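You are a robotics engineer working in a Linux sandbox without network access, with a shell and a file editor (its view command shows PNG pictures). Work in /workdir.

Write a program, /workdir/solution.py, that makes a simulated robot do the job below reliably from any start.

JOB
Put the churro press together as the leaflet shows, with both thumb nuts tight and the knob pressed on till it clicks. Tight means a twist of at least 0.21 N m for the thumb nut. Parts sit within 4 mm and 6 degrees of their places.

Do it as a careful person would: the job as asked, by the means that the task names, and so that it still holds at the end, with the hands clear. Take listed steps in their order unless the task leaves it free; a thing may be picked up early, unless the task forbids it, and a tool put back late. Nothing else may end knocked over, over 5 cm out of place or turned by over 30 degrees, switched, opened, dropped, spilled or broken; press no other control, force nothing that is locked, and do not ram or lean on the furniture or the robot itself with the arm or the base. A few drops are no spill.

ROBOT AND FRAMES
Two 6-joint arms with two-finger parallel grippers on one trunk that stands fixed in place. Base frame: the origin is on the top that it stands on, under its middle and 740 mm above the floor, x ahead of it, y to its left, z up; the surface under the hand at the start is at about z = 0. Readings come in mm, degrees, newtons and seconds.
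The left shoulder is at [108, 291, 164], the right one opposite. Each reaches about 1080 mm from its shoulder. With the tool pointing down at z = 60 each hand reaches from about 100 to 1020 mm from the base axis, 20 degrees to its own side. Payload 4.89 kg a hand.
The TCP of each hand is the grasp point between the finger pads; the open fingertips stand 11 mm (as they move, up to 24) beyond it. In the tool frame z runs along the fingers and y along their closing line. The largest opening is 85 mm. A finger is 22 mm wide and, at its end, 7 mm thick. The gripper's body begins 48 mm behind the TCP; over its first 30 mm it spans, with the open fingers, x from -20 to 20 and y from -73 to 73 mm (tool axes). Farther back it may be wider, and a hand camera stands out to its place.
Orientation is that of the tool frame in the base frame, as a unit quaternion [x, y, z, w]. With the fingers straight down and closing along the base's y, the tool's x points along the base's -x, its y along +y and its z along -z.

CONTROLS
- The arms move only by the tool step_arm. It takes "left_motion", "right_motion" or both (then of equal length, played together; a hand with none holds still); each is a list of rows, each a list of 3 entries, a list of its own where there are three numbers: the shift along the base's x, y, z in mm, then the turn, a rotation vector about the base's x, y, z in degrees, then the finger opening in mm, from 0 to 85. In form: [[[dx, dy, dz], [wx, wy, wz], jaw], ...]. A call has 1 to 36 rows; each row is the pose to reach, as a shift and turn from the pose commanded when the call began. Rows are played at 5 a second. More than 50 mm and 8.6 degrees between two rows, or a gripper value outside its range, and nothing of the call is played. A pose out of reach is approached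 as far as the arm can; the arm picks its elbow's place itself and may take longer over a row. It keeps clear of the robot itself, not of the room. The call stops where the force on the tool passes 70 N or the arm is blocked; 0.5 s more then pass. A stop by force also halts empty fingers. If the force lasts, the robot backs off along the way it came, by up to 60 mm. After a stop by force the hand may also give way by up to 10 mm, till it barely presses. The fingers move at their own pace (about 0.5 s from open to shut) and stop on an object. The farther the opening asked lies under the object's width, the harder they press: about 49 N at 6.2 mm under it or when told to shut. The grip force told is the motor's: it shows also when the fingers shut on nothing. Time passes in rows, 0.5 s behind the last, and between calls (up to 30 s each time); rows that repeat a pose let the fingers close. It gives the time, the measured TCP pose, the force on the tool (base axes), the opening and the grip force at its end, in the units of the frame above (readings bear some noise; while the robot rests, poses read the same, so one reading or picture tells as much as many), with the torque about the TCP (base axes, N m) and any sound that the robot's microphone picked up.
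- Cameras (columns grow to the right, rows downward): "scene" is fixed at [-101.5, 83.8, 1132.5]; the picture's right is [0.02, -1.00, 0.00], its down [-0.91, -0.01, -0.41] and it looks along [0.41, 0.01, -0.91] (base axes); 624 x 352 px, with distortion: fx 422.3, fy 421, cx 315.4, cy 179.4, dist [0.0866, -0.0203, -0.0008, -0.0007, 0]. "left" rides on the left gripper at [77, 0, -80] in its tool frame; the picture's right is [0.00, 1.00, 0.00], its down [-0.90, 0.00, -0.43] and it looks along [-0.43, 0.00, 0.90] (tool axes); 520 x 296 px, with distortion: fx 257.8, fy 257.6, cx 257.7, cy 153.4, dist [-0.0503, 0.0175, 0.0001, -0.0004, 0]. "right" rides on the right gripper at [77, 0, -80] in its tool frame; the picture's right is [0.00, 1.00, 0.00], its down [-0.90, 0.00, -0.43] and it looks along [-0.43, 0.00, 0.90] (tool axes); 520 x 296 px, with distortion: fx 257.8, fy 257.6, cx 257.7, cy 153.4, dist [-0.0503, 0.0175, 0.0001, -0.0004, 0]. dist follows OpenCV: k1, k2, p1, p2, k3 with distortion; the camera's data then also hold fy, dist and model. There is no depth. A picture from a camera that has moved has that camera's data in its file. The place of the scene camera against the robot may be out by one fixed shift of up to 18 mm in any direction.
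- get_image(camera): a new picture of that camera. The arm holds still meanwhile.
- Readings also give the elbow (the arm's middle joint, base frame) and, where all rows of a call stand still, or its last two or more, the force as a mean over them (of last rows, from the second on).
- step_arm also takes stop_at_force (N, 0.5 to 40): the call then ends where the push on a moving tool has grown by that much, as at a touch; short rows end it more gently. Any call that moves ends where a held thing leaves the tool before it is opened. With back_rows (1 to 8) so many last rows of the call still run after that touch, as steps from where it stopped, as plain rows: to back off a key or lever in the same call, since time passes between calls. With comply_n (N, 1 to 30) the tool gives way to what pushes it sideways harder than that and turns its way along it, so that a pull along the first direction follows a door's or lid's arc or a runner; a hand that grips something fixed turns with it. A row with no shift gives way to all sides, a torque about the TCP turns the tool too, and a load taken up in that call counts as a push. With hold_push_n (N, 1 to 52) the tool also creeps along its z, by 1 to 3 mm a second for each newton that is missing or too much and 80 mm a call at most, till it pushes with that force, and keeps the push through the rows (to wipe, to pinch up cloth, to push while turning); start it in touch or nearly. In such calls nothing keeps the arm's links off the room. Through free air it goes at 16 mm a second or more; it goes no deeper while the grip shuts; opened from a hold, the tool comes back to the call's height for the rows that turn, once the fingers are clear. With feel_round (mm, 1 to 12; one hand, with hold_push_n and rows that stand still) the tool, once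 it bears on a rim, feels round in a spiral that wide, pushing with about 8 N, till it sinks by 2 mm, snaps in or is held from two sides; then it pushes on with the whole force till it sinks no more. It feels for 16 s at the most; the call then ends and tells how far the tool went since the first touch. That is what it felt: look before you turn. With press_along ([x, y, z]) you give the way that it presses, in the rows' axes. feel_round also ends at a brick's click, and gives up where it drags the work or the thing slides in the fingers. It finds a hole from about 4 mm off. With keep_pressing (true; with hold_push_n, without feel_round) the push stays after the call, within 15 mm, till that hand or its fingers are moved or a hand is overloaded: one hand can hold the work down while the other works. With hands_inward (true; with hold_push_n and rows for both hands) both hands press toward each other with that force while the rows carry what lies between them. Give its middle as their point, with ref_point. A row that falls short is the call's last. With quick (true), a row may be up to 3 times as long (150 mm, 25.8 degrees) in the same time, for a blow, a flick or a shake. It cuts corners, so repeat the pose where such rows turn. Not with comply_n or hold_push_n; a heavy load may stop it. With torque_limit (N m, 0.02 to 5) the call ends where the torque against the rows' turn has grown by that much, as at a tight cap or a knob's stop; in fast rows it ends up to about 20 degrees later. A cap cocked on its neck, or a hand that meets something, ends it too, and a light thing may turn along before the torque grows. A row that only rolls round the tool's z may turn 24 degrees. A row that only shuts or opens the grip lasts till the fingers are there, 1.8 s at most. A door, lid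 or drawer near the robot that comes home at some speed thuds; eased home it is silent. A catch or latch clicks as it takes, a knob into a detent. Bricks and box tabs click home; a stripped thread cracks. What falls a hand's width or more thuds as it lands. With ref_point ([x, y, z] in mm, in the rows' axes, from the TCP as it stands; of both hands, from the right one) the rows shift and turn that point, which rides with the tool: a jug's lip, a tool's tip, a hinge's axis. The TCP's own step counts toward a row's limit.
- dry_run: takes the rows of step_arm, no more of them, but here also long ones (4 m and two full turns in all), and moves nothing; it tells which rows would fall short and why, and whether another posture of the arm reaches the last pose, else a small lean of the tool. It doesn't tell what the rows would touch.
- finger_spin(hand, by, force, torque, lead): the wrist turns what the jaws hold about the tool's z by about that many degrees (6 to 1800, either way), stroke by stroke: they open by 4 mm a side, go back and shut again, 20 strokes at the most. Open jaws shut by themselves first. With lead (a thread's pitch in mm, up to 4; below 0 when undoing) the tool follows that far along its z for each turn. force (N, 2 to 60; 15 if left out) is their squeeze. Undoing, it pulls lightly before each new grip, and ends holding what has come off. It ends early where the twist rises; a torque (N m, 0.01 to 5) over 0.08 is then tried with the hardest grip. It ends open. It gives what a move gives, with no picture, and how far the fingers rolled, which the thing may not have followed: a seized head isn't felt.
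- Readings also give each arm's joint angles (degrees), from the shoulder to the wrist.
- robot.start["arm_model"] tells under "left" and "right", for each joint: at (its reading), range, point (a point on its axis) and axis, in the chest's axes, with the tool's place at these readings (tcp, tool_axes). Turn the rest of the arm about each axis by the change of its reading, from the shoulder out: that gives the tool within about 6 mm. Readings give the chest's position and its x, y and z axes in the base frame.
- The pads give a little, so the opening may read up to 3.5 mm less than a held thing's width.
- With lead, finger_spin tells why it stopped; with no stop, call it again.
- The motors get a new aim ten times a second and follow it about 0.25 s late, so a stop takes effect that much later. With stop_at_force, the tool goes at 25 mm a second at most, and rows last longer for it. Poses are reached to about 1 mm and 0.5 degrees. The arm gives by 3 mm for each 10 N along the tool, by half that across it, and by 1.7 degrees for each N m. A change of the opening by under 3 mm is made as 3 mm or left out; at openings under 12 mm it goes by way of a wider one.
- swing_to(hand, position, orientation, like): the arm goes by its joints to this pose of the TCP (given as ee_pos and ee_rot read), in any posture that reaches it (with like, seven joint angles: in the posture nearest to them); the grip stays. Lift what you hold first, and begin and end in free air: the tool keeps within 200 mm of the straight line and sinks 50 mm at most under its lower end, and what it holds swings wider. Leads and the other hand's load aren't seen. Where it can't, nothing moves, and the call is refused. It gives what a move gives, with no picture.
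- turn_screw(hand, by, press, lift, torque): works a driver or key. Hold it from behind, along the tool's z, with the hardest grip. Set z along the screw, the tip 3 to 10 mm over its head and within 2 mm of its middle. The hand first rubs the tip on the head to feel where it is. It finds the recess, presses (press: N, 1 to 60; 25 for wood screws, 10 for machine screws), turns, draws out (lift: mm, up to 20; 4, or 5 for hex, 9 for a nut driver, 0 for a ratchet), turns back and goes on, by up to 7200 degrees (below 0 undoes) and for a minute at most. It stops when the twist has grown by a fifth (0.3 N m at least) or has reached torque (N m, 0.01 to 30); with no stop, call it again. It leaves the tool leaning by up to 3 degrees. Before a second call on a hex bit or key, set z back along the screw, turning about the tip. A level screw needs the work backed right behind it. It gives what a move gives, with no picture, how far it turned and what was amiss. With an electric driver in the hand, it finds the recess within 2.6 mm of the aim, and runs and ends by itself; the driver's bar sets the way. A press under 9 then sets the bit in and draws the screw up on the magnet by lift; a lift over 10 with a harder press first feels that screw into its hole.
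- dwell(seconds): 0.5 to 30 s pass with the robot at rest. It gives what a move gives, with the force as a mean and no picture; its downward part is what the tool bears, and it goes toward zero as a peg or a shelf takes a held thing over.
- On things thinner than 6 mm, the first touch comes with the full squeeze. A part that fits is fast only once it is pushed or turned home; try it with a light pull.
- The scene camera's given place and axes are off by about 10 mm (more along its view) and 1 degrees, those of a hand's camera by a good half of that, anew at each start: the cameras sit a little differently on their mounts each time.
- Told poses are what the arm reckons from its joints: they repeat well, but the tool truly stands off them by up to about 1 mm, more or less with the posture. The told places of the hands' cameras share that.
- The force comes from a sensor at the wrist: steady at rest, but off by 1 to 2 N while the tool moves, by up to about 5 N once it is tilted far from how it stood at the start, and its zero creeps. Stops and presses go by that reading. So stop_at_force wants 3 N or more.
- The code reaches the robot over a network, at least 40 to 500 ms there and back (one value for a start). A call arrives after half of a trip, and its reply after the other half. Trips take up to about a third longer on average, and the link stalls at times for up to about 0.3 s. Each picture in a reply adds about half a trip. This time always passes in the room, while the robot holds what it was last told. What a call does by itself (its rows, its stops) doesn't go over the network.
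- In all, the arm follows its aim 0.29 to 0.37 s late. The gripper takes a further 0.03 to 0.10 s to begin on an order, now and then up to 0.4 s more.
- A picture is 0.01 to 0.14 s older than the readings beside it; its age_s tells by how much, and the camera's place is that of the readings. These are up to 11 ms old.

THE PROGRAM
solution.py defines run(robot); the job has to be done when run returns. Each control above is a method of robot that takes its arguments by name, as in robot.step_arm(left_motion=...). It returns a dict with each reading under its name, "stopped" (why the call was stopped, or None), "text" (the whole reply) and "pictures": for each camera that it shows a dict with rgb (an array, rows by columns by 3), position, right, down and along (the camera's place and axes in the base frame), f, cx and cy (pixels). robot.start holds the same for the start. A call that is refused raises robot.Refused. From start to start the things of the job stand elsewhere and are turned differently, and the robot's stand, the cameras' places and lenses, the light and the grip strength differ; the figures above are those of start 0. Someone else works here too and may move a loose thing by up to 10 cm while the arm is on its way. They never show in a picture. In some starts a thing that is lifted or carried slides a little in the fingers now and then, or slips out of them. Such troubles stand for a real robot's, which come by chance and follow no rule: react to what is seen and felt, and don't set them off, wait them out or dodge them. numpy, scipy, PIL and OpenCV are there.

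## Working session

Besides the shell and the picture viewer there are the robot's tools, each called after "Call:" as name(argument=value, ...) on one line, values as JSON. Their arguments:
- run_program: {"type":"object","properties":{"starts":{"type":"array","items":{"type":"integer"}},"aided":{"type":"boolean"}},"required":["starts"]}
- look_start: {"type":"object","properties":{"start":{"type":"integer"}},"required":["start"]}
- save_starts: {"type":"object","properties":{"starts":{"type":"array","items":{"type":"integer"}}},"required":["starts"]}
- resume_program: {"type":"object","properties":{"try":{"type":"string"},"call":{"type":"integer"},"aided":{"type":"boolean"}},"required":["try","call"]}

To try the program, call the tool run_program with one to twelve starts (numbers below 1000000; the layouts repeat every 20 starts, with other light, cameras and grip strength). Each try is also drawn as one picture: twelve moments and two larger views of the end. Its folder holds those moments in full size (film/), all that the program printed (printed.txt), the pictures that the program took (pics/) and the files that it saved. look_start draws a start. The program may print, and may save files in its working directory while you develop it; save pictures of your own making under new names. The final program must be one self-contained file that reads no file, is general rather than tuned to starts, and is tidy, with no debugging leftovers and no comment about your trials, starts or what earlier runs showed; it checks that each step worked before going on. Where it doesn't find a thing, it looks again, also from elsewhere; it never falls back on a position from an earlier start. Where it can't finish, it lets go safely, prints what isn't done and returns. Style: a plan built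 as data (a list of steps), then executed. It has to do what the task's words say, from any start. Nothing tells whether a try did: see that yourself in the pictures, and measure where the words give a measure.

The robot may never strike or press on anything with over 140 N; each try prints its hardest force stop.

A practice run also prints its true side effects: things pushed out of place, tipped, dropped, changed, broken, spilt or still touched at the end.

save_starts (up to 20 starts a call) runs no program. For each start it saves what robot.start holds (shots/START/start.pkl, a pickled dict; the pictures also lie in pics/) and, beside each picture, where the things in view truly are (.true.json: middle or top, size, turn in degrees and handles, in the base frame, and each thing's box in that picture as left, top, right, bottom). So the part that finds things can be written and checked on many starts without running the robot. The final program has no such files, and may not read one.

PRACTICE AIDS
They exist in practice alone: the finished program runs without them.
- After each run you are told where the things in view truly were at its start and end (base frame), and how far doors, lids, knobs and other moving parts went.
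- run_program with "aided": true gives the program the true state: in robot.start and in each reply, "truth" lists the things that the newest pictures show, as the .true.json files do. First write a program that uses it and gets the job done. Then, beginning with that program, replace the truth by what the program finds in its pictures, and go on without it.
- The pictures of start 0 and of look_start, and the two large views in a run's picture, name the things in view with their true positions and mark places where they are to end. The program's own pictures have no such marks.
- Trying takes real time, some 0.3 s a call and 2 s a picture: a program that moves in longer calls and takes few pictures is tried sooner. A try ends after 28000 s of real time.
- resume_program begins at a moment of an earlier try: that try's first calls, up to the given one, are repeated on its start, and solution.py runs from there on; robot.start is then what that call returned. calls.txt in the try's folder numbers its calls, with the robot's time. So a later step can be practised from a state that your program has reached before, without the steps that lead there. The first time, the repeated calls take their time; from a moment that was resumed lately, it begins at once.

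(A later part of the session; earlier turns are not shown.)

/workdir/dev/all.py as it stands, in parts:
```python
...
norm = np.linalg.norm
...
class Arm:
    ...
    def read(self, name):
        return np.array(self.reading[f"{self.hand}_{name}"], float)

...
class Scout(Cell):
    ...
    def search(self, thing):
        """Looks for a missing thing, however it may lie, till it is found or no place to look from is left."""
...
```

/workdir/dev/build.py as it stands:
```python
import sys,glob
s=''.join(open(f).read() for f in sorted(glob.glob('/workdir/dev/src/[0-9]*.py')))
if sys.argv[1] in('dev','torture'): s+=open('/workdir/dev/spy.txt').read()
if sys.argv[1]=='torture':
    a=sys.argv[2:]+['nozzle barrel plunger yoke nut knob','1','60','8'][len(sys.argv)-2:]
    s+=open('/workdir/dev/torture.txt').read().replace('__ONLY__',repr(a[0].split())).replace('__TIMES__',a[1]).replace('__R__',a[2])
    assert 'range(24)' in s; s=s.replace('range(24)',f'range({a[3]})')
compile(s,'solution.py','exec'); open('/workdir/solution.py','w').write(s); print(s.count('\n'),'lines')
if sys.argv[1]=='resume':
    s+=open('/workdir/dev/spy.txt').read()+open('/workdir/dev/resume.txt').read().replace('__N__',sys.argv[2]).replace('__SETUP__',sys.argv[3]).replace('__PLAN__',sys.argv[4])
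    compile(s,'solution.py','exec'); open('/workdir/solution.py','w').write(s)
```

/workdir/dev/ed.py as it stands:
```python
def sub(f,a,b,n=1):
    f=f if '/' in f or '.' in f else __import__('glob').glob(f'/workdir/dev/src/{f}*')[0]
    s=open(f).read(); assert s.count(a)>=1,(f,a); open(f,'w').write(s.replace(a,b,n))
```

Call:
run_program(starts=[76,77,78,79,80,81,82,83,84,85,86,87], aided=true)

```text
start 76: the program ran to its end; ended at 965 s after 462 calls; force stops 0; side effects: none; picture: runs/039_start76/film.png
truly, at the start (base frame, mm): star nozzle middle [207.0, 237.0, 12.0], turned -65.0 degrees; press barrel middle [137.0, -116.0, 50.0], turned -91.0 degrees; plunger middle [317.0, -275.0, 83.0], turned -31.0 degrees; yoke bar middle [47.0, 166.0, 6.0], turned 31.0 degrees; thumb nut middle [272.0, -16.0, 8.0], turned -105.0 degrees; thumb nut middle [293.0, 122.0, 8.0], turned -65.0 degrees; plunger knob middle [325.0, 306.0, 17.0], turned -147.0 degrees
truly, at the end (base frame, mm): press barrel middle [140.0, 50.0, 129.0], turned -81.0 degrees; plunger middle [141.0, 50.0, 162.0], turned 14.0 degrees; yoke bar middle [140.0, 51.0, 185.0], turned 90.0 degrees; thumb nut middle [140.0, -2.0, 199.0], turned -47.0 degrees; thumb nut middle [140.0, 102.0, 199.0], turned -135.0 degrees; plunger knob middle [141.0, 50.0, 247.0], turned 168.0 degrees; leaflet middle [-174.0, 74.0, 133.0], turned 90.0 degrees
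Setback: the yoke can't be taken from this side
Setback: the thumb nut is not where it was
 done 7

start 77: the program ran to its end; ended at 1073 s after 438 calls; force stops 0; side effects: none; picture: runs/039_start77/film.png
truly, at the start (base frame, mm): star nozzle middle [239.0, 149.0, 14.0], turned -7.0 degrees; press barrel middle [230.0, -111.0, 50.0], turned 33.0 degrees; plunger middle [429.0, 63.0, 83.0], turned 96.0 degrees; yoke bar middle [227.0, -237.0, 6.0], turned 27.0 degrees; thumb nut middle [389.0, -218.0, 8.0], turned 35.0 degrees; thumb nut middle [418.0, -58.0, 8.0], turned -170.0 degrees; plunger knob middle [458.0, -351.0, 17.0], turned -29.0 degrees; leaflet middle [584.0, -54.0, 133.0], turned -91.0 degrees
truly, at the end (base frame, mm): star nozzle middle [310.0, 0.0, 68.0], turned -83.0 degrees; press barrel middle [311.0, 0.0, 129.0], turned 53.0 degrees; plunger middle [310.0, -1.0, 162.0], turned 81.0 degrees; yoke bar middle [310.0, 0.0, 185.0], turned 90.0 degrees; thumb nut middle [310.0, -52.0, 199.0], turned -12.0 degrees; thumb nut middle [310.0, 52.0, 199.0], turned -134.0 degrees; plunger knob middle [310.0, -1.0, 247.0], turned 31.0 degrees; wooden ring middle [192.0, 136.0, 10.0], turned -61.0 degrees
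Setback: the nozzle has tipped in the fingers
 done 7

start 78: the program ran to its end; ended at 1486 s after 621 calls; force stops 0; side effects: none; picture: runs/039_start78/film.png
truly, at the start (base frame, mm): star nozzle middle [399.0, 154.0, 12.0], turned -117.0 degrees; press barrel middle [196.0, 106.0, 50.0], turned -24.0 degrees; plunger middle [329.0, 281.0, 83.0], turned -66.0 degrees; yoke bar middle [193.0, -308.0, 6.0], turned 6.0 degrees; plunger knob middle [229.0, -189.0, 17.0], turned 35.0 degrees; leaflet middle [580.0, -60.0, 133.0], turned -98.0 degrees
truly, at the end (base frame, mm): press barrel middle [310.0, 50.0, 129.0], turned -76.0 degrees; plunger middle [310.0, 50.0, 162.0], turned -107.0 degrees; yoke bar middle [310.0, 49.0, 185.0], turned -90.0 degrees; thumb nut middle [310.0, -2.0, 199.0], turned 44.0 degrees; thumb nut middle [310.0, 102.0, 199.0], turned -143.0 degrees; plunger knob middle [310.0, 50.0, 247.0], turned 53.0 degrees
Setback: the barrel slipped out of the fingers
Setback: the barrel slipped out of the fingers
Setback: the barrel slipped out of the fingers
Setback: the barrel slipped out of the fingers
Setback: the thumb nut slipped out of the fingers
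Setback: the knob is not where it was
 done 7

start 79: the program ran to its end; ended at 916 s after 425 calls; force stops 0; side effects: none; picture: runs/039_start79/film.png
truly, at the start (base frame, mm): star nozzle middle [374.0, 115.0, 12.0], turned 51.0 degrees; press barrel middle [87.0, 115.0, 50.0], turned 2.0 degrees; plunger middle [303.0, 339.0, 83.0], turned -150.0 degrees; yoke bar middle [388.0, -35.0, 6.0], turned 75.0 degrees; thumb nut middle [320.0, -214.0, 8.0], turned -111.0 degrees; thumb nut middle [173.0, -167.0, 8.0], turned 88.0 degrees; plunger knob middle [163.0, -242.0, 17.0], turned -55.0 degrees; leaflet middle [549.0, -40.0, 133.0], turned -90.0 degrees
truly, at the end (base frame, mm): press barrel middle [261.0, 0.0, 129.0], turned 7.0 degrees; plunger middle [261.0, -1.0, 162.0], turned 149.0 degrees; yoke bar middle [261.0, 0.0, 185.0], turned 90.0 degrees; thumb nut middle [260.0, -52.0, 199.0], turned -45.0 degrees; thumb nut middle [260.0, 52.0, 199.0], turned 138.0 degrees; plunger knob middle [261.0, -1.0, 247.0], turned -54.0 degrees; wooden ring middle [180.0, 170.0, 10.0], turned -90.0 degrees
Setback: the knob is not where it was
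 done 7

start 80: the program ran to its end; ended at 1018 s after 456 calls; force stops 0; side effects: none; picture: runs/039_start80/film.png
truly, at the start (base frame, mm): star nozzle middle [288.0, 293.0, 12.0], turned 153.0 degrees; press barrel middle [308.0, -115.0, 50.0], turned 32.0 degrees; plunger middle [304.0, 215.0, 83.0], turned -88.0 degrees; yoke bar middle [15.0, -195.0, 6.0], turned -138.0 degrees; thumb nut middle [251.0, -255.0, 8.0], turned 95.0 degrees; thumb nut middle [377.0, 12.0, 8.0], turned -134.0 degrees; plunger knob middle [104.0, -47.0, 17.0], turned 132.0 degrees; leaflet middle [546.0, 27.0, 133.0], turned -92.0 degrees
truly, at the end (base frame, mm): press barrel middle [260.0, 51.0, 129.0], turned 58.0 degrees; plunger middle [260.0, 50.0, 162.0], turned -103.0 degrees; yoke bar middle [260.0, 51.0, 185.0], turned -90.0 degrees; thumb nut middle [260.0, -2.0, 199.0], turned 64.0 degrees; thumb nut middle [260.0, 102.0, 199.0], turned -98.0 degrees; plunger knob middle [260.0, 50.0, 247.0], turned -108.0 degrees; wooden ring middle [180.0, 220.0, 10.0], turned -90.0 degrees
Setback: the yoke is not where it was
 done 7

start 81: the program ran to its end; ended at 1451 s after 594 calls; force stops 0; side effects: none; picture: runs/039_start81/film.png
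truly, at the start (base frame, mm): star nozzle middle [359.0, 283.0, 12.0], turned -67.0 degrees; press barrel middle [409.0, 440.0, 50.0], turned 29.0 degrees; plunger middle [118.0, 278.0, 83.0], turned -24.0 degrees; yoke bar middle [484.0, 130.0, 6.0], turned -121.0 degrees; thumb nut middle [252.0, 197.0, 8.0], turned -141.0 degrees; thumb nut middle [412.0, -120.0, 8.0], turned -131.0 degrees; plunger knob middle [210.0, -195.0, 17.0], turned 8.0 degrees; wooden ring middle [280.0, 320.0, 10.0], turned -90.0 degrees; leaflet middle [659.0, 141.0, 133.0], turned -86.0 degrees
truly, at the end (base frame, mm): press barrel middle [360.0, 151.0, 129.0], turned 48.0 degrees; plunger middle [360.0, 150.0, 162.0], turned -54.0 degrees; yoke bar middle [360.0, 151.0, 185.0], turned 90.0 degrees; thumb nut middle [360.0, 98.0, 199.0], turned 142.0 degrees; thumb nut middle [360.0, 202.0, 199.0], turned -97.0 degrees; plunger knob middle [360.0, 150.0, 247.0], turned 23.0 degrees; wooden ring middle [280.0, 320.0, 10.0], turned -90.0 degrees
Setback: the nozzle slipped out of the fingers
Setback: the barrel slipped out of the fingers
Setback: the yoke slipped out of the fingers
Setback: the thumb nut slipped out of the fingers
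 done 7

start 82: the program ran to its end; ended at 892 s after 410 calls; force stops 0; side effects: none; picture: runs/039_start82/film.png
truly, at the start (base frame, mm): star nozzle middle [415.0, 188.0, 12.0], turned -24.0 degrees; press barrel middle [357.0, -154.0, 50.0], turned 103.0 degrees; plunger middle [458.0, 287.0, 83.0], turned -166.0 degrees; yoke bar middle [493.0, -193.0, 6.0], turned 22.0 degrees; thumb nut middle [221.0, -136.0, 8.0], turned -76.0 degrees; thumb nut middle [230.0, -215.0, 8.0], turned 111.0 degrees; plunger knob middle [354.0, -445.0, 17.0], turned -144.0 degrees; leaflet middle [630.0, 90.0, 133.0], turned -86.0 degrees; wooden ring middle [280.0, 170.0, 10.0], turned -90.0 degrees
truly, at the end (base frame, mm): press barrel middle [360.0, -1.0, 129.0], turned 93.0 degrees; plunger middle [361.0, -1.0, 162.0], turned 149.0 degrees; yoke bar middle [361.0, 0.0, 185.0], turned 90.0 degrees; thumb nut middle [360.0, 52.0, 199.0], turned -24.0 degrees; thumb nut middle [360.0, -52.0, 199.0], turned 80.0 degrees; plunger knob middle [361.0, -1.0, 247.0], turned -69.0 degrees; wooden ring middle [280.0, 170.0, 10.0], turned -90.0 degrees
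 done 7

start 83: the program ran to its end; ended at 1005 s after 433 calls; force stops 0; side effects: none; picture: runs/039_start83/film.png
truly, at the start (base frame, mm): star nozzle middle [252.0, -84.0, 12.0], turned 25.0 degrees; press barrel middle [490.0, -182.0, 50.0], turned -97.0 degrees; plunger middle [293.0, 187.0, 83.0], turned -92.0 degrees; yoke bar middle [261.0, -552.0, 6.0], turned 101.0 degrees; thumb nut middle [452.0, -33.0, 8.0], turned 100.0 degrees; thumb nut middle [445.0, -363.0, 8.0], turned -93.0 degrees; plunger knob middle [213.0, -263.0, 17.0], turned 24.0 degrees; leaflet middle [668.0, -124.0, 133.0], turned -89.0 degrees; wooden ring middle [280.0, 20.0, 10.0], turned -90.0 degrees
truly, at the end (base frame, mm): press barrel middle [360.0, -150.0, 129.0], turned -72.0 degrees; plunger middle [361.0, -150.0, 162.0], turned -107.0 degrees; yoke bar middle [360.0, -150.0, 185.0], turned -89.0 degrees; thumb nut middle [360.0, -98.0, 199.0], turned 90.0 degrees; thumb nut middle [360.0, -202.0, 199.0], turned 13.0 degrees; plunger knob middle [361.0, -150.0, 247.0], turned 39.0 degrees
 done 7

start 84: the program ran to its end; ended at 1327 s after 537 calls; force stops 0; side effects: none; picture: runs/039_start84/film.png
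truly, at the start (base frame, mm): star nozzle middle [243.0, 123.0, 12.0], turned -93.0 degrees; press barrel middle [426.0, 467.0, 50.0], turned 60.0 degrees; plunger middle [515.0, 181.0, 83.0], turned -139.0 degrees; yoke bar middle [187.0, -311.0, 6.0], turned -161.0 degrees; thumb nut middle [254.0, -105.0, 8.0], turned -11.0 degrees; thumb nut middle [459.0, -112.0, 8.0], turned -125.0 degrees; plunger knob middle [390.0, -200.0, 17.0], turned -118.0 degrees; leaflet middle [664.0, 0.0, 133.0], turned -92.0 degrees; wooden ring middle [280.0, 220.0, 10.0], turned -90.0 degrees
truly, at the end (base frame, mm): press barrel middle [361.0, 50.0, 129.0], turned -25.0 degrees; plunger middle [361.0, 50.0, 162.0], turned -169.0 degrees; yoke bar middle [360.0, 51.0, 185.0], turned 90.0 degrees; thumb nut middle [360.0, -2.0, 199.0], turned 46.0 degrees; thumb nut middle [360.0, 102.0, 199.0], turned -138.0 degrees; plunger knob middle [361.0, 50.0, 247.0], turned -89.0 degrees
Setback: the nozzle is not where it was
Setback: the nozzle slipped out of the fingers
Setback: the yoke has tipped in the fingers
Setback: the thumb nut slipped out of the fingers
 done 7

start 85: the program ran to its end; ended at 1098 s after 454 calls; force stops 0; side effects: none; picture: runs/039_start85/film.png
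truly, at the start (base frame, mm): star nozzle middle [351.0, 528.0, 12.0], turned -1.0 degrees; press barrel middle [167.0, 170.0, 50.0], turned 152.0 degrees; plunger middle [166.0, 322.0, 83.0], turned -5.0 degrees; yoke bar middle [162.0, -97.0, 6.0], turned -70.0 degrees; thumb nut middle [202.0, -210.0, 8.0], turned 32.0 degrees; thumb nut middle [438.0, -10.0, 8.0], turned -60.0 degrees; plunger knob middle [196.0, 82.0, 17.0], turned 13.0 degrees; leaflet middle [643.0, 100.0, 133.0], turned -95.0 degrees; wooden ring middle [280.0, 270.0, 10.0], turned -90.0 degrees
truly, at the end (base frame, mm): press barrel middle [360.0, 100.0, 129.0], turned 127.0 degrees; plunger middle [361.0, 100.0, 162.0], turned -65.0 degrees; yoke bar middle [360.0, 100.0, 185.0], turned -90.0 degrees; thumb nut middle [360.0, 48.0, 199.0], turned -3.0 degrees; thumb nut middle [360.0, 152.0, 199.0], turned -82.0 degrees; plunger knob middle [361.0, 100.0, 247.0], turned -2.0 degrees; wooden ring middle [280.0, 270.0, 10.0], turned -90.0 degrees
Setback: the thumb nut is not where it was
 done 7

start 86: the program ran to its end; ended at 1324 s after 512 calls; force stops 0; side effects: none; picture: runs/039_start86/film.png
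truly, at the start (base frame, mm): star nozzle middle [87.0, 204.0, 12.0], turned -145.0 degrees; press barrel middle [215.0, 48.0, 50.0], turned 3.0 degrees; plunger middle [227.0, 411.0, 83.0], turned 6.0 degrees; yoke bar middle [352.0, -308.0, 6.0], turned -31.0 degrees; thumb nut middle [438.0, 87.0, 8.0], turned -154.0 degrees; thumb nut middle [213.0, -89.0, 8.0], turned 90.0 degrees; plunger knob middle [269.0, -148.0, 17.0], turned -6.0 degrees; leaflet middle [590.0, 87.0, 133.0], turned -90.0 degrees; wooden ring middle [230.0, 270.0, 10.0], turned -90.0 degrees
truly, at the end (base frame, mm): press barrel middle [311.0, 100.0, 129.0], turned 25.0 degrees; plunger middle [311.0, 101.0, 162.0], turned -20.0 degrees; yoke bar middle [310.0, 101.0, 185.0], turned 90.0 degrees; thumb nut middle [310.0, 152.0, 199.0], turned -126.0 degrees; thumb nut middle [310.0, 48.0, 199.0], turned 165.0 degrees; plunger knob middle [311.0, 101.0, 247.0], turned 8.0 degrees; wooden ring middle [230.0, 270.0, 10.0], turned -90.0 degrees
Setback: the nozzle slipped out of the fingers
Setback: the thumb nut slipped out of the fingers
Setback: the thumb nut slipped out of the fingers
 done 7

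start 87: the program ran to its end; ended at 997 s after 414 calls; force stops 0; side effects: none; picture: runs/039_start87/film.png
truly, at the start (base frame, mm): star nozzle middle [46.0, 212.0, 12.0], turned 68.0 degrees; press barrel middle [148.0, 154.0, 50.0], turned -107.0 degrees; plunger middle [251.0, 350.0, 83.0], turned 148.0 degrees; yoke bar middle [315.0, -125.0, 6.0], turned 34.0 degrees; thumb nut middle [398.0, 6.0, 8.0], turned 69.0 degrees; thumb nut middle [534.0, -64.0, 8.0], turned -7.0 degrees; plunger knob middle [218.0, -30.0, 17.0], turned -27.0 degrees; leaflet middle [610.0, 195.0, 133.0], turned -87.0 degrees
truly, at the end (base frame, mm): press barrel middle [310.0, 101.0, 129.0], turned -127.0 degrees; plunger middle [310.0, 101.0, 162.0], turned 133.0 degrees; yoke bar middle [310.0, 100.0, 185.0], turned 90.0 degrees; thumb nut middle [310.0, 48.0, 199.0], turned 21.0 degrees; thumb nut middle [310.0, 152.0, 199.0], turned -31.0 degrees; plunger knob middle [310.0, 101.0, 247.0], turned -33.0 degrees
 done 7
```

```bash
cd /workdir/runs; python3 - <<'E'
import re,glob,collections,numpy as np
R=collections.defaultdict(list)
for d in sorted(glob.glob('03[679]_*')):
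    L=open(d+'/log.txt').read().split('\n'); best=[]
    for i,l in enumerate(L):
        m=re.match(r'CALIBRATE \w+ (\d+).*merit (\S+) n(\d+)',l)
        if m: R['calibrate'].append((float(m[2]),d))
        m=re.match(r'   rec ([a-z ]+) \[.*merit (\S+) n(\d+)',l)
        if m: best.append((float(m[2]),int(m[3])))
        elif l.startswith('  #'): best=[]
        m=re.match(r'INSPECT ([a-z ]+) .*fixed (\w+)',l)
        if m and best:
            R['inspect '+m[1]+m[2]].append((max(best)[0],d))
        m=re.match(r'SIGHT ([a-z ]+) err',l)
        if m and best and best[-1][1]>20: R['sight '+m[1]].append((best[-1][0],d))
        if l.startswith('FIND_STANDING'): R['views'].append((-int(l.split()[1]),d))
        if l.startswith('FIND_LYING') and ' None ' in l: R['notfound'].append((0,d))
        m=re.search(r' F \[(.*?)\]',l)
        if m: R['force'].append((-round(np.linalg.norm(np.array(m[1].split(','),float))),d))
        if l.startswith('INSERT') and 'bears' not in l: n=0
        if "'stop_at_force': 5}" in l and 'n' in dir(): n+=1
        if l.startswith('INSERT bears'): R['inserts'].append((-n,d))
for k,v in sorted(R.items()): print(k,len(v),[(a,b[-2:]) for a,b in sorted(v)[:6]])
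E
```

```text
calibrate 136 [(0.54, '61'), (0.56, '79'), (0.59, '54'), (0.59, '80'), (0.59, '85'), (0.6, '72')]
force 14302 [(-37, '54'), (-35, '57'), (-35, '67'), (-34, '54'), (-34, '67'), (-33, '74')]
inserts 252 [(-8, '87'), (-2, '52'), (-2, '52'), (-2, '53'), (-2, '53'), (-2, '54')]
inspect barrelTrue 36 [(0.79, '72'), (0.79, '85'), (0.8, '56'), (0.81, '79'), (0.82, '71'), (0.83, '54')]
inspect knobTrue 36 [(0.76, '79'), (0.78, '80'), (0.79, '83'), (0.8, '76'), (0.83, '55'), (0.83, '63')]
inspect nozzleFalse 5 [(0.57, '54'), (0.76, '58'), (0.81, '61'), (0.86, '60'), (0.87, '66')]
inspect nozzleTrue 36 [(0.59, '79'), (0.65, '85'), (0.72, '72'), (0.73, '63'), (0.78, '64'), (0.78, '77')]
inspect plungerTrue 36 [(0.38, '72'), (0.45, '69'), (0.47, '71'), (0.47, '82'), (0.48, '70'), (0.5, '84')]
inspect thumb nutTrue 72 [(0.56, '79'), (0.6, '63'), (0.64, '54'), (0.64, '70'), (0.66, '55'), (0.66, '56')]
inspect yokeTrue 36 [(0.61, '72'), (0.63, '85'), (0.69, '74'), (0.7, '58'), (0.71, '54'), (0.72, '69')]
sight barrel 141 [(0.38, '61'), (0.4, '61'), (0.44, '78'), (0.46, '72'), (0.47, '72'), (0.5, '78')]
sight knob 130 [(0.41, '80'), (0.47, '80'), (0.54, '78'), (0.58, '78'), (0.6, '62'), (0.6, '64')]
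sight nozzle 146 [(0.57, '71'), (0.6, '57'), (0.6, '70'), (0.6, '71'), (0.6, '82'), (0.61, '52')]
sight plunger 144 [(0.6, '73'), (0.65, '73'), (0.66, '72'), (0.66, '73'), (0.66, '73'), (0.66, '78')]
sight thumb nut 275 [(0.54, '85'), (0.57, '54'), (0.58, '71'), (0.58, '82'), (0.6, '80'), (0.6, '82')]
sight yoke 139 [(0.73, '54'), (0.75, '68'), (0.77, '79'), (0.77, '85'), (0.79, '54'), (0.8, '70')]
views 36 [(-10, '52'), (-10, '53'), (-10, '54'), (-10, '55'), (-10, '56'), (-10, '57')]
```

```bash
cd /workdir/runs; python3 - <<'E'
import re
L=open('039_start87/log.txt').read().split('\n')
for i,l in enumerate(L):
    if l.startswith('INSERT') and 'bears' not in l: s=i
    if l.startswith('INSERT bears') and sum("'stop_at_force': 5}" in x for x in L[s:i])>4:
        for x in L[s-3:i+1]:
            if 'pic' not in x: print(re.sub(r"stopped in row (\d+).*",r"STOP \1",x.replace("{'stop_at_force': ",'s').replace('}',''))[:150])
E
```

```text
  #118 304.8 r n10 s15 [314.3, -125.9, 71.1] F [-0.3, 0.4, -1.0] T [-0.06, -0.04, -0.02] w 31.9 41.6  
CHECK_GRIP [  0.6   0.  -27.9] y-0.0 l0.0 nominal -26.2 lean 0 err [-0.2 -0.6 -1.8] tilt 0 yaw 34.0 
INSERT yoke over the rod and the studs 0
  #120 310.9 r n18  [310.3, 99.9, 291.1] F [0.1, 0.2, -1.3] T [-0.04, 0.02, 0.0] w 31.9 41.4  
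  #121 312.5 r n3 s6.0 [310.5, 99.9, 280.4] F [0.0, 0.5, -1.1] T [-0.06, 0.0, 0.0] w 31.9 41.1  
CHECK_GRIP [  0.8  -0.1 -28.4] y-0.0 l0.0 nominal -26.2 lean 0 err [ 0.5 -0.3 -2. ] tilt 0 yaw 90.0 
   fit stand [310.3  99.6   0.4] y90.0 l0.0 merit 0.76 n55
  #123 314.8 r n1  [310.4, 98.4, 281.6] F [0.5, 0.2, -0.8] T [-0.04, 0.07, 0.0] w 31.9 41.2  
  #124 322.9 r n36 s5 [310.1, 98.8, 209.0] F [0.3, 0.2, -0.7] T [-0.04, 0.05, 0.01] w 31.9 41.1  
  #125 324.9 r n5 s5 [310.2, 98.8, 205.7] F [-0.1, -0.8, 2.3] T [0.21, 0.01, 0.02] w 31.9 41.8  
  #126 329.1 r n16 s15 [310.0, 98.8, 281.6] F [0.7, 0.3, -1.5] T [-0.04, 0.1, -0.01] w 31.9 41.4  
CHECK_GRIP [  0.8  -0.1 -28.3] y-0.0 l0.0 nominal -26.2 lean 0 err [-0.  -0.4 -1.7] tilt 0 yaw 90.0 
   fit stand [309.9  99.6   0.5] y89.9 l0.0 merit 0.77 n51
  #128 331.4 r n1  [310.1, 98.6, 281.1] F [0.6, 0.4, -1.3] T [-0.07, 0.08, -0.02] w 31.9 41.0  
  #129 339.6 r n36 s5 [309.9, 99.1, 209.0] F [-0.3, 0.2, -1.3] T [-0.05, -0.03, 0.01] w 31.9 40.8  
  #130 341.6 r n5 s5 [310.1, 98.8, 205.5] F [-0.4, 0.3, 3.5] T [-0.29, -0.02, -0.03] w 31.9 41.4  
  #131 345.8 r n16 s15 [309.9, 98.6, 281.2] F [0.0, 0.3, -1.3] T [-0.04, 0.0, -0.01] w 31.9 41.4  
CHECK_GRIP [  0.8  -0.1 -28.3] y-0.0 l0.0 nominal -26.2 lean 0 err [ 0.9 -0.6 -2.1] tilt 0 yaw 90.0 
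   fit stand [309.9  99.7   0.4] y90.0 l0.0 merit 0.72 n51
  #133 348.0 r n1  [310.7, 99.2, 280.6] F [-0.2, 0.2, -1.2] T [-0.04, -0.03, -0.02] w 31.9 41.3  
  #134 356.1 r n36 s5 [310.4, 99.5, 208.9] F [-0.1, 0.1, -0.4] T [-0.02, 0.0, 0.0] w 31.9 41.4  
  #135 358.1 r n5 s5 [310.4, 99.7, 205.6] F [-0.3, -1.1, 4.5] T [0.09, 0.11, 0.03] w 31.9 41.4  
  #136 362.3 r n16 s15 [310.0, 99.0, 280.8] F [0.5, -0.1, -1.1] T [0.0, 0.07, -0.02] w 31.9 40.9  
CHECK_GRIP [  0.8  -0.1 -28.2] y-0.0 l0.0 nominal -26.2 lean 0 err [ 0.2 -0.1 -2.4] tilt 0 yaw 90.0 
   fit stand [310.   99.6   0.4] y89.9 l0.0 merit 0.75 n63
  #138 364.6 r n1  [309.8, 97.9, 280.6] F [0.5, 0.2, -1.3] T [-0.04, 0.09, -0.03] w 31.9 41.2  
  #139 372.8 r n36 s5 [310.0, 98.6, 208.9] F [0.3, 0.2, -0.8] T [-0.02, 0.05, 0.01] w 31.9 41.2  
  #140 374.8 r n5 s5 [310.2, 98.6, 205.4] F [0.7, 0.8, 0.6] T [-0.04, 0.09, -0.01] w 31.9 41.5 STOP 5
INSERT bears at [310.3  99.5 177.2] y89.9 l0.3 stand [310.   98.8   0.4] y89.9 l0.0 [3s]
```

```bash
cd /workdir/dev; python - <<'E'
from ed import sub
sub('60','''        while heights[-1] > step.seat - 4:
            near = min(abs(heights[-1] - 2 - z) for z in (*step.catches, step.seat)) < 7
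''','''        while heights[-1] > step.seat - 8:
            near = min(abs(heights[-1] - z) for z in (*step.catches, step.seat)) < 9
''')
sub('50','''        """Measures how the part sits in the fingers: as before, slid down, or in any other way."""''','''        """Measures how the part sits in the fingers: as before, slid down, tipped, or swung right round."""''')
E
python build.py final; cd /workdir; awk 'length>120' solution.py; python3 -m pyflakes solution.py 2>&1 | head; grep -n "open(\|pickle\|truth\|import \|print(" solution.py; grep -n -i "#.*\(run\b\|trial\|start \|earlier\|debug\|todo\|tried\)" solution.py; python3 - <<'E'
import ast,re,collections
s=open('/workdir/solution.py').read(); t=ast.parse(s)
names=[n.name for n in ast.walk(t) if isinstance(n,(ast.FunctionDef,ast.ClassDef))]+[x.id for n in t.body if isinstance(n,ast.Assign) for y in n.targets for x in ast.walk(y) if isinstance(x,ast.Name)]+[a.asname or a.name for n in t.body if isinstance(n,(ast.Import,ast.ImportFrom)) for a in n.names]
print('unused:',[n for n in names if len(re.findall(r'\b'+n+r'\b',s))<2])
E
```

```text
1842 lines
python3.13: No module named pyflakes
6:from collections import Counter
7:from contextlib import suppress
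8:from dataclasses import dataclass, field
9:from functools import cache, partial
10:from itertools import chain, islice, product
12:import cv2
13:import numpy as np
14:from scipy.optimize import least_squares
15:from scipy.spatial.distance import cdist
16:from scipy.spatial.transform import Rotation
1802:                print(f"Setback: {trouble}")
1839:            print("Done:", to_do.pop(0).words)
1841:        print(f"Stopping: {trouble}. Not done: " + "; ".join(step.words for step in to_do))
unused: []
```

Call:
run_program(starts=[208,209,210,211,212,213,214,215,216,217,218,219], aided=false)

```text
start 208: the program ran to its end; ended at 983 s after 438 calls; force stops 0; side effects: none; picture: runs/040_start208/film.png
truly, at the start (base frame, mm): star nozzle middle [328.0, 264.0, 12.0], turned -127.0 degrees; press barrel middle [104.0, 47.0, 50.0], turned 149.0 degrees; plunger middle [408.0, 168.0, 83.0], turned 90.0 degrees; yoke bar middle [208.0, -193.0, 6.0], turned -89.0 degrees; thumb nut middle [337.0, -240.0, 8.0], turned 82.0 degrees; thumb nut middle [95.0, -97.0, 8.0], turned -113.0 degrees; plunger knob middle [288.0, -127.0, 17.0], turned 57.0 degrees; leaflet middle [550.0, 123.0, 133.0], turned -90.0 degrees
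truly, at the end (base frame, mm): press barrel middle [260.0, 49.0, 129.0], turned 112.0 degrees; plunger middle [260.0, 50.0, 162.0], turned 60.0 degrees; yoke bar middle [260.0, 50.0, 185.0], turned -90.0 degrees; thumb nut middle [260.0, 102.0, 199.0], turned 149.0 degrees; thumb nut middle [260.0, -2.0, 199.0], turned -103.0 degrees; plunger knob middle [260.0, 50.0, 247.0], turned 72.0 degrees
Done: nozzle into the cup, cone down
Done: barrel onto the nozzle
Done: plunger into the barrel
Done: yoke over the rod and the studs
Setback: the thumb nut slipped out of the fingers
Done: first thumb nut tight
Done: second thumb nut tight
Done: knob pressed onto the rod

start 209: the program ran to its end; ended at 1024 s after 450 calls; force stops 0; side effects: none; picture: runs/040_start209/film.png
truly, at the start (base frame, mm): star nozzle middle [429.0, 129.0, 12.0], turned -154.0 degrees; press barrel middle [183.0, 75.0, 50.0], turned 63.0 degrees; plunger middle [185.0, 190.0, 83.0], turned -93.0 degrees; yoke bar middle [416.0, -86.0, 6.0], turned -97.0 degrees; thumb nut middle [306.0, -221.0, 8.0], turned 129.0 degrees; thumb nut middle [322.0, -30.0, 8.0], turned -14.0 degrees; plunger knob middle [235.0, -42.0, 17.0], turned 171.0 degrees; leaflet middle [589.0, 44.0, 133.0], turned -87.0 degrees
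truly, at the end (base frame, mm): press barrel middle [311.0, 100.0, 129.0], turned 53.0 degrees; plunger middle [311.0, 100.0, 162.0], turned -108.0 degrees; yoke bar middle [310.0, 99.0, 185.0], turned -90.0 degrees; thumb nut middle [310.0, 48.0, 199.0], turned 98.0 degrees; thumb nut middle [310.0, 152.0, 199.0], turned 7.0 degrees; plunger knob middle [311.0, 100.0, 247.0], turned 171.0 degrees
Setback: the nozzle is not where it was
Done: nozzle into the cup, cone down
Done: barrel onto the nozzle
Done: plunger into the barrel
Done: yoke over the rod and the studs
Done: first thumb nut tight
Done: second thumb nut tight
Done: knob pressed onto the rod

start 210: the program ran to its end; ended at 936 s after 409 calls; force stops 0; side effects: none; picture: runs/040_start210/film.png
truly, at the start (base frame, mm): star nozzle middle [216.0, -234.0, 12.0], turned 79.0 degrees; press barrel middle [202.0, 187.0, 50.0], turned 177.0 degrees; plunger middle [275.0, 316.0, 83.0], turned 176.0 degrees; yoke bar middle [375.0, -264.0, 6.0], turned -21.0 degrees; thumb nut middle [150.0, -130.0, 8.0], turned -97.0 degrees; thumb nut middle [416.0, -156.0, 8.0], turned -140.0 degrees; plunger knob middle [359.0, -427.0, 17.0], turned -115.0 degrees; leaflet middle [668.0, 43.0, 133.0], turned -91.0 degrees
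truly, at the end (base frame, mm): press barrel middle [360.0, -50.0, 129.0], turned 153.0 degrees; plunger middle [360.0, -51.0, 162.0], turned 115.0 degrees; yoke bar middle [360.0, -50.0, 185.0], turned 90.0 degrees; thumb nut middle [360.0, 2.0, 199.0], turned -136.0 degrees; thumb nut middle [360.0, -102.0, 199.0], turned -59.0 degrees; plunger knob middle [360.0, -51.0, 247.0], turned -41.0 degrees; wooden ring middle [280.0, 120.0, 10.0], turned -90.0 degrees
Done: nozzle into the cup, cone down
Done: barrel onto the nozzle
Done: plunger into the barrel
Done: yoke over the rod and the studs
Done: first thumb nut tight
Done: second thumb nut tight
Done: knob pressed onto the rod

start 211: the program ran to its end; ended at 877 s after 401 calls; force stops 0; side effects: none; picture: runs/040_start211/film.png
truly, at the start (base frame, mm): star nozzle middle [360.0, 418.0, 12.0], turned -106.0 degrees; press barrel middle [117.0, 83.0, 50.0], turned -60.0 degrees; plunger middle [267.0, 305.0, 83.0], turned 49.0 degrees; yoke bar middle [411.0, 141.0, 6.0], turned 93.0 degrees; thumb nut middle [210.0, -126.0, 8.0], turned -158.0 degrees; thumb nut middle [353.0, -28.0, 8.0], turned -138.0 degrees; plunger knob middle [102.0, -7.0, 17.0], turned -78.0 degrees; leaflet middle [567.0, 191.0, 133.0], turned -93.0 degrees
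truly, at the end (base frame, mm): press barrel middle [261.0, 150.0, 129.0], turned -55.0 degrees; plunger middle [261.0, 150.0, 162.0], turned 4.0 degrees; yoke bar middle [260.0, 150.0, 185.0], turned 90.0 degrees; thumb nut middle [260.0, 98.0, 199.0], turned 170.0 degrees; thumb nut middle [260.0, 202.0, 199.0], turned 169.0 degrees; plunger knob middle [261.0, 150.0, 247.0], turned 102.0 degrees
Done: nozzle into the cup, cone down
Done: barrel onto the nozzle
Done: plunger into the barrel
Done: yoke over the rod and the studs
Done: first thumb nut tight
Done: second thumb nut tight
Done: knob pressed onto the rod

start 212: the program ran to its end; ended at 981 s after 412 calls; force stops 0; side effects: none; picture: runs/040_start212/film.png
truly, at the start (base frame, mm): star nozzle middle [391.0, 417.0, 12.0], turned 95.0 degrees; press barrel middle [484.0, 107.0, 50.0], turned -154.0 degrees; plunger middle [423.0, 310.0, 83.0], turned 29.0 degrees; yoke bar middle [219.0, 26.0, 6.0], turned -82.0 degrees; thumb nut middle [449.0, -135.0, 8.0], turned 21.0 degrees; thumb nut middle [263.0, -155.0, 8.0], turned 59.0 degrees; plunger knob middle [387.0, -102.0, 17.0], turned -104.0 degrees; leaflet middle [670.0, 17.0, 133.0], turned -92.0 degrees
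truly, at the end (base frame, mm): press barrel middle [361.0, 50.0, 129.0], turned -179.0 degrees; plunger middle [360.0, 49.0, 162.0], turned -15.0 degrees; yoke bar middle [360.0, 49.0, 185.0], turned -90.0 degrees; thumb nut middle [360.0, 102.0, 199.0], turned 102.0 degrees; thumb nut middle [360.0, -2.0, 199.0], turned 118.0 degrees; plunger knob middle [360.0, 49.0, 247.0], turned -104.0 degrees
Done: nozzle into the cup, cone down
Done: barrel onto the nozzle
Done: plunger into the barrel
Done: yoke over the rod and the studs
Done: first thumb nut tight
Done: second thumb nut tight
Done: knob pressed onto the rod

start 213: the program ran to its end; ended at 1094 s after 430 calls; force stops 0; side effects: none; picture: runs/040_start213/film.png
truly, at the start (base frame, mm): star nozzle middle [312.0, 232.0, 12.0], turned -72.0 degrees; press barrel middle [329.0, -7.0, 50.0], turned -62.0 degrees; yoke bar middle [124.0, 56.0, 6.0], turned -130.0 degrees; thumb nut middle [183.0, -182.0, 8.0], turned 162.0 degrees; thumb nut middle [411.0, 152.0, 8.0], turned -179.0 degrees; plunger knob middle [245.0, -113.0, 17.0], turned 42.0 degrees; leaflet middle [555.0, 177.0, 133.0], turned -90.0 degrees
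truly, at the end (base frame, mm): press barrel middle [260.0, 99.0, 129.0], turned -42.0 degrees; plunger middle [260.0, 99.0, 162.0], turned 21.0 degrees; yoke bar middle [260.0, 100.0, 185.0], turned -90.0 degrees; thumb nut middle [260.0, 48.0, 199.0], turned 130.0 degrees; thumb nut middle [260.0, 152.0, 199.0], turned 95.0 degrees; plunger knob middle [260.0, 99.0, 247.0], turned 57.0 degrees; wooden ring middle [180.0, 270.0, 10.0], turned -90.0 degrees
Done: nozzle into the cup, cone down
Done: barrel onto the nozzle
Done: plunger into the barrel
Done: yoke over the rod and the studs
Done: first thumb nut tight
Done: second thumb nut tight
Done: knob pressed onto the rod

start 214: the program ran to its end; ended at 1329 s after 553 calls; force stops 0; side effects: none; picture: runs/040_start214/film.png
truly, at the start (base frame, mm): star nozzle middle [479.0, 180.0, 12.0], turned 93.0 degrees; press barrel middle [392.0, 230.0, 50.0], turned -15.0 degrees; plunger middle [362.0, 318.0, 83.0], turned 89.0 degrees; yoke bar middle [453.0, -87.0, 6.0], turned 120.0 degrees; thumb nut middle [308.0, -169.0, 8.0], turned -178.0 degrees; thumb nut middle [243.0, 70.0, 8.0], turned -139.0 degrees; plunger knob middle [273.0, -322.0, 17.0], turned 87.0 degrees; leaflet middle [663.0, 171.0, 133.0], turned -86.0 degrees
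truly, at the end (base frame, mm): press barrel middle [360.0, 99.0, 129.0], turned -176.0 degrees; plunger middle [360.0, 100.0, 162.0], turned 45.0 degrees; yoke bar middle [360.0, 99.0, 185.0], turned 90.0 degrees; thumb nut middle [360.0, 48.0, 199.0], turned 68.0 degrees; thumb nut middle [360.0, 152.0, 199.0], turned 75.0 degrees; plunger knob middle [360.0, 100.0, 247.0], turned 102.0 degrees; wooden ring middle [280.0, 270.0, 10.0], turned -90.0 degrees
Done: nozzle into the cup, cone down
Done: barrel onto the nozzle
Done: plunger into the barrel
Done: yoke over the rod and the studs
Setback: the thumb nut slipped out of the fingers
Done: first thumb nut tight
Setback: the thumb nut slipped out of the fingers
Setback: the thumb nut is not where it was
Done: second thumb nut tight
Done: knob pressed onto the rod

start 215: the program ran to its end; ended at 1245 s after 509 calls; force stops 0; side effects: none; picture: runs/040_start215/film.png
truly, at the start (base frame, mm): star nozzle middle [374.0, -159.0, 12.0], turned -22.0 degrees; press barrel middle [334.0, 351.0, 50.0], turned -87.0 degrees; plunger middle [396.0, 128.0, 83.0], turned 45.0 degrees; yoke bar middle [121.0, 2.0, 6.0], turned -83.0 degrees; thumb nut middle [365.0, -295.0, 8.0], turned -3.0 degrees; thumb nut middle [156.0, -142.0, 8.0], turned 100.0 degrees; plunger knob middle [287.0, -422.0, 17.0], turned -109.0 degrees; leaflet middle [628.0, -47.0, 133.0], turned -88.0 degrees
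truly, at the end (base frame, mm): press barrel middle [361.0, 0.0, 129.0], turned -92.0 degrees; plunger middle [361.0, 0.0, 162.0], turned 60.0 degrees; yoke bar middle [360.0, -1.0, 185.0], turned 90.0 degrees; thumb nut middle [360.0, -52.0, 199.0], turned 86.0 degrees; thumb nut middle [360.0, 52.0, 199.0], turned 137.0 degrees; plunger knob middle [361.0, 0.0, 247.0], turned -94.0 degrees; wooden ring middle [280.0, 170.0, 10.0], turned -90.0 degrees
Done: nozzle into the cup, cone down
Done: barrel onto the nozzle
Done: plunger into the barrel
Setback: the yoke slipped out of the fingers
Setback: the yoke slipped out of the fingers
Setback: the yoke is not where it was
Done: yoke over the rod and the studs
Done: first thumb nut tight
Done: second thumb nut tight
Done: knob pressed onto the rod

start 216: the program ran to its end; ended at 999 s after 444 calls; force stops 0; side effects: none; picture: runs/040_start216/film.png
truly, at the start (base frame, mm): star nozzle middle [207.0, 237.0, 12.0], turned -65.0 degrees; press barrel middle [137.0, -116.0, 50.0], turned -91.0 degrees; plunger middle [317.0, -275.0, 83.0], turned -31.0 degrees; yoke bar middle [47.0, 166.0, 6.0], turned 31.0 degrees; thumb nut middle [272.0, -16.0, 8.0], turned -105.0 degrees; thumb nut middle [293.0, 122.0, 8.0], turned -65.0 degrees; plunger knob middle [325.0, 306.0, 17.0], turned -147.0 degrees; wooden ring middle [220.0, -120.0, 10.0], turned 90.0 degrees
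truly, at the end (base frame, mm): press barrel middle [141.0, 50.0, 129.0], turned -81.0 degrees; plunger middle [140.0, 50.0, 162.0], turned 17.0 degrees; yoke bar middle [140.0, 51.0, 185.0], turned 90.0 degrees; thumb nut middle [140.0, 102.0, 199.0], turned -70.0 degrees; thumb nut middle [140.0, -2.0, 199.0], turned -124.0 degrees; plunger knob middle [140.0, 50.0, 247.0], turned 168.0 degrees; leaflet middle [-174.0, 74.0, 133.0], turned 90.0 degrees
Done: nozzle into the cup, cone down
Done: barrel onto the nozzle
Done: plunger into the barrel
Setback: the yoke can't be taken from this side
Setback: the yoke slipped out of the fingers
Done: yoke over the rod and the studs
Done: first thumb nut tight
Done: second thumb nut tight
Done: knob pressed onto the rod

start 217: the program ran to its end; ended at 909 s after 440 calls; force stops 0; side effects: none; picture: runs/040_start217/film.png
truly, at the start (base frame, mm): star nozzle middle [239.0, 149.0, 14.0], turned -7.0 degrees; press barrel middle [230.0, -111.0, 50.0], turned 33.0 degrees; plunger middle [429.0, 63.0, 83.0], turned 96.0 degrees; yoke bar middle [227.0, -237.0, 6.0], turned 27.0 degrees; thumb nut middle [389.0, -218.0, 8.0], turned 35.0 degrees; thumb nut middle [418.0, -58.0, 8.0], turned -170.0 degrees; plunger knob middle [458.0, -351.0, 17.0], turned -29.0 degrees; leaflet middle [584.0, -54.0, 133.0], turned -91.0 degrees
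truly, at the end (base frame, mm): star nozzle middle [310.0, -1.0, 68.0], turned -80.0 degrees; press barrel middle [310.0, 0.0, 129.0], turned 52.0 degrees; plunger middle [310.0, 0.0, 162.0], turned 81.0 degrees; yoke bar middle [310.0, -1.0, 185.0], turned 90.0 degrees; thumb nut middle [310.0, -52.0, 199.0], turned -16.0 degrees; thumb nut middle [310.0, 52.0, 199.0], turned -134.0 degrees; plunger knob middle [310.0, 0.0, 247.0], turned 31.0 degrees; wooden ring middle [192.0, 136.0, 10.0], turned -61.0 degrees
Setback: the nozzle has tipped in the fingers
Done: nozzle into the cup, cone down
Done: barrel onto the nozzle
Done: plunger into the barrel
Done: yoke over the rod and the studs
Done: first thumb nut tight
Done: second thumb nut tight
Done: knob pressed onto the rod

start 218: the program ran to its end; ended at 1304 s after 551 calls; force stops 0; side effects: none; picture: runs/040_start218/film.png
truly, at the start (base frame, mm): star nozzle middle [399.0, 154.0, 12.0], turned -117.0 degrees; press barrel middle [196.0, 106.0, 50.0], turned -24.0 degrees; plunger middle [329.0, 281.0, 83.0], turned -66.0 degrees; yoke bar middle [193.0, -308.0, 6.0], turned 6.0 degrees; thumb nut middle [363.0, -70.0, 8.0], turned 34.0 degrees; thumb nut middle [102.0, -130.0, 8.0], turned -121.0 degrees; plunger knob middle [229.0, -189.0, 17.0], turned 35.0 degrees; leaflet middle [580.0, -60.0, 133.0], turned -98.0 degrees
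truly, at the end (base frame, mm): press barrel middle [311.0, 49.0, 129.0], turned -34.0 degrees; plunger middle [311.0, 49.0, 162.0], turned -111.0 degrees; yoke bar middle [310.0, 50.0, 185.0], turned 90.0 degrees; thumb nut middle [310.0, -2.0, 199.0], turned 44.0 degrees; thumb nut middle [310.0, 102.0, 199.0], turned -107.0 degrees; plunger knob middle [311.0, 49.0, 247.0], turned 51.0 degrees
Done: nozzle into the cup, cone down
Done: barrel onto the nozzle
Done: plunger into the barrel
Setback: the yoke is not where it was
Setback: the yoke slipped out of the fingers
Done: yoke over the rod and the studs
Setback: the thumb nut slipped out of the fingers
Done: first thumb nut tight
Setback: the thumb nut slipped out of the fingers
Done: second thumb nut tight
Done: knob pressed onto the rod

start 219: the program ran to its end; ended at 948 s after 410 calls; force stops 0; side effects: none; picture: runs/040_start219/film.png
truly, at the start (base frame, mm): star nozzle middle [374.0, 115.0, 12.0], turned 51.0 degrees; press barrel middle [87.0, 115.0, 50.0], turned 2.0 degrees; plunger middle [303.0, 339.0, 83.0], turned -150.0 degrees; yoke bar middle [388.0, -35.0, 6.0], turned 75.0 degrees; thumb nut middle [320.0, -214.0, 8.0], turned -111.0 degrees; thumb nut middle [173.0, -167.0, 8.0], turned 88.0 degrees; plunger knob middle [163.0, -242.0, 17.0], turned -55.0 degrees; leaflet middle [549.0, -40.0, 133.0], turned -90.0 degrees
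truly, at the end (base frame, mm): press barrel middle [260.0, -1.0, 129.0], turned 7.0 degrees; plunger middle [261.0, 0.0, 162.0], turned 145.0 degrees; yoke bar middle [260.0, 0.0, 185.0], turned 90.0 degrees; thumb nut middle [260.0, 52.0, 199.0], turned -45.0 degrees; thumb nut middle [260.0, -52.0, 199.0], turned 147.0 degrees; plunger knob middle [261.0, 0.0, 247.0], turned -25.0 degrees; wooden ring middle [180.0, 170.0, 10.0], turned -90.0 degrees
Done: nozzle into the cup, cone down
Done: barrel onto the nozzle
Done: plunger into the barrel
Done: yoke over the rod and the studs
Done: first thumb nut tight
Done: second thumb nut tight
Done: knob pressed onto the rod
```

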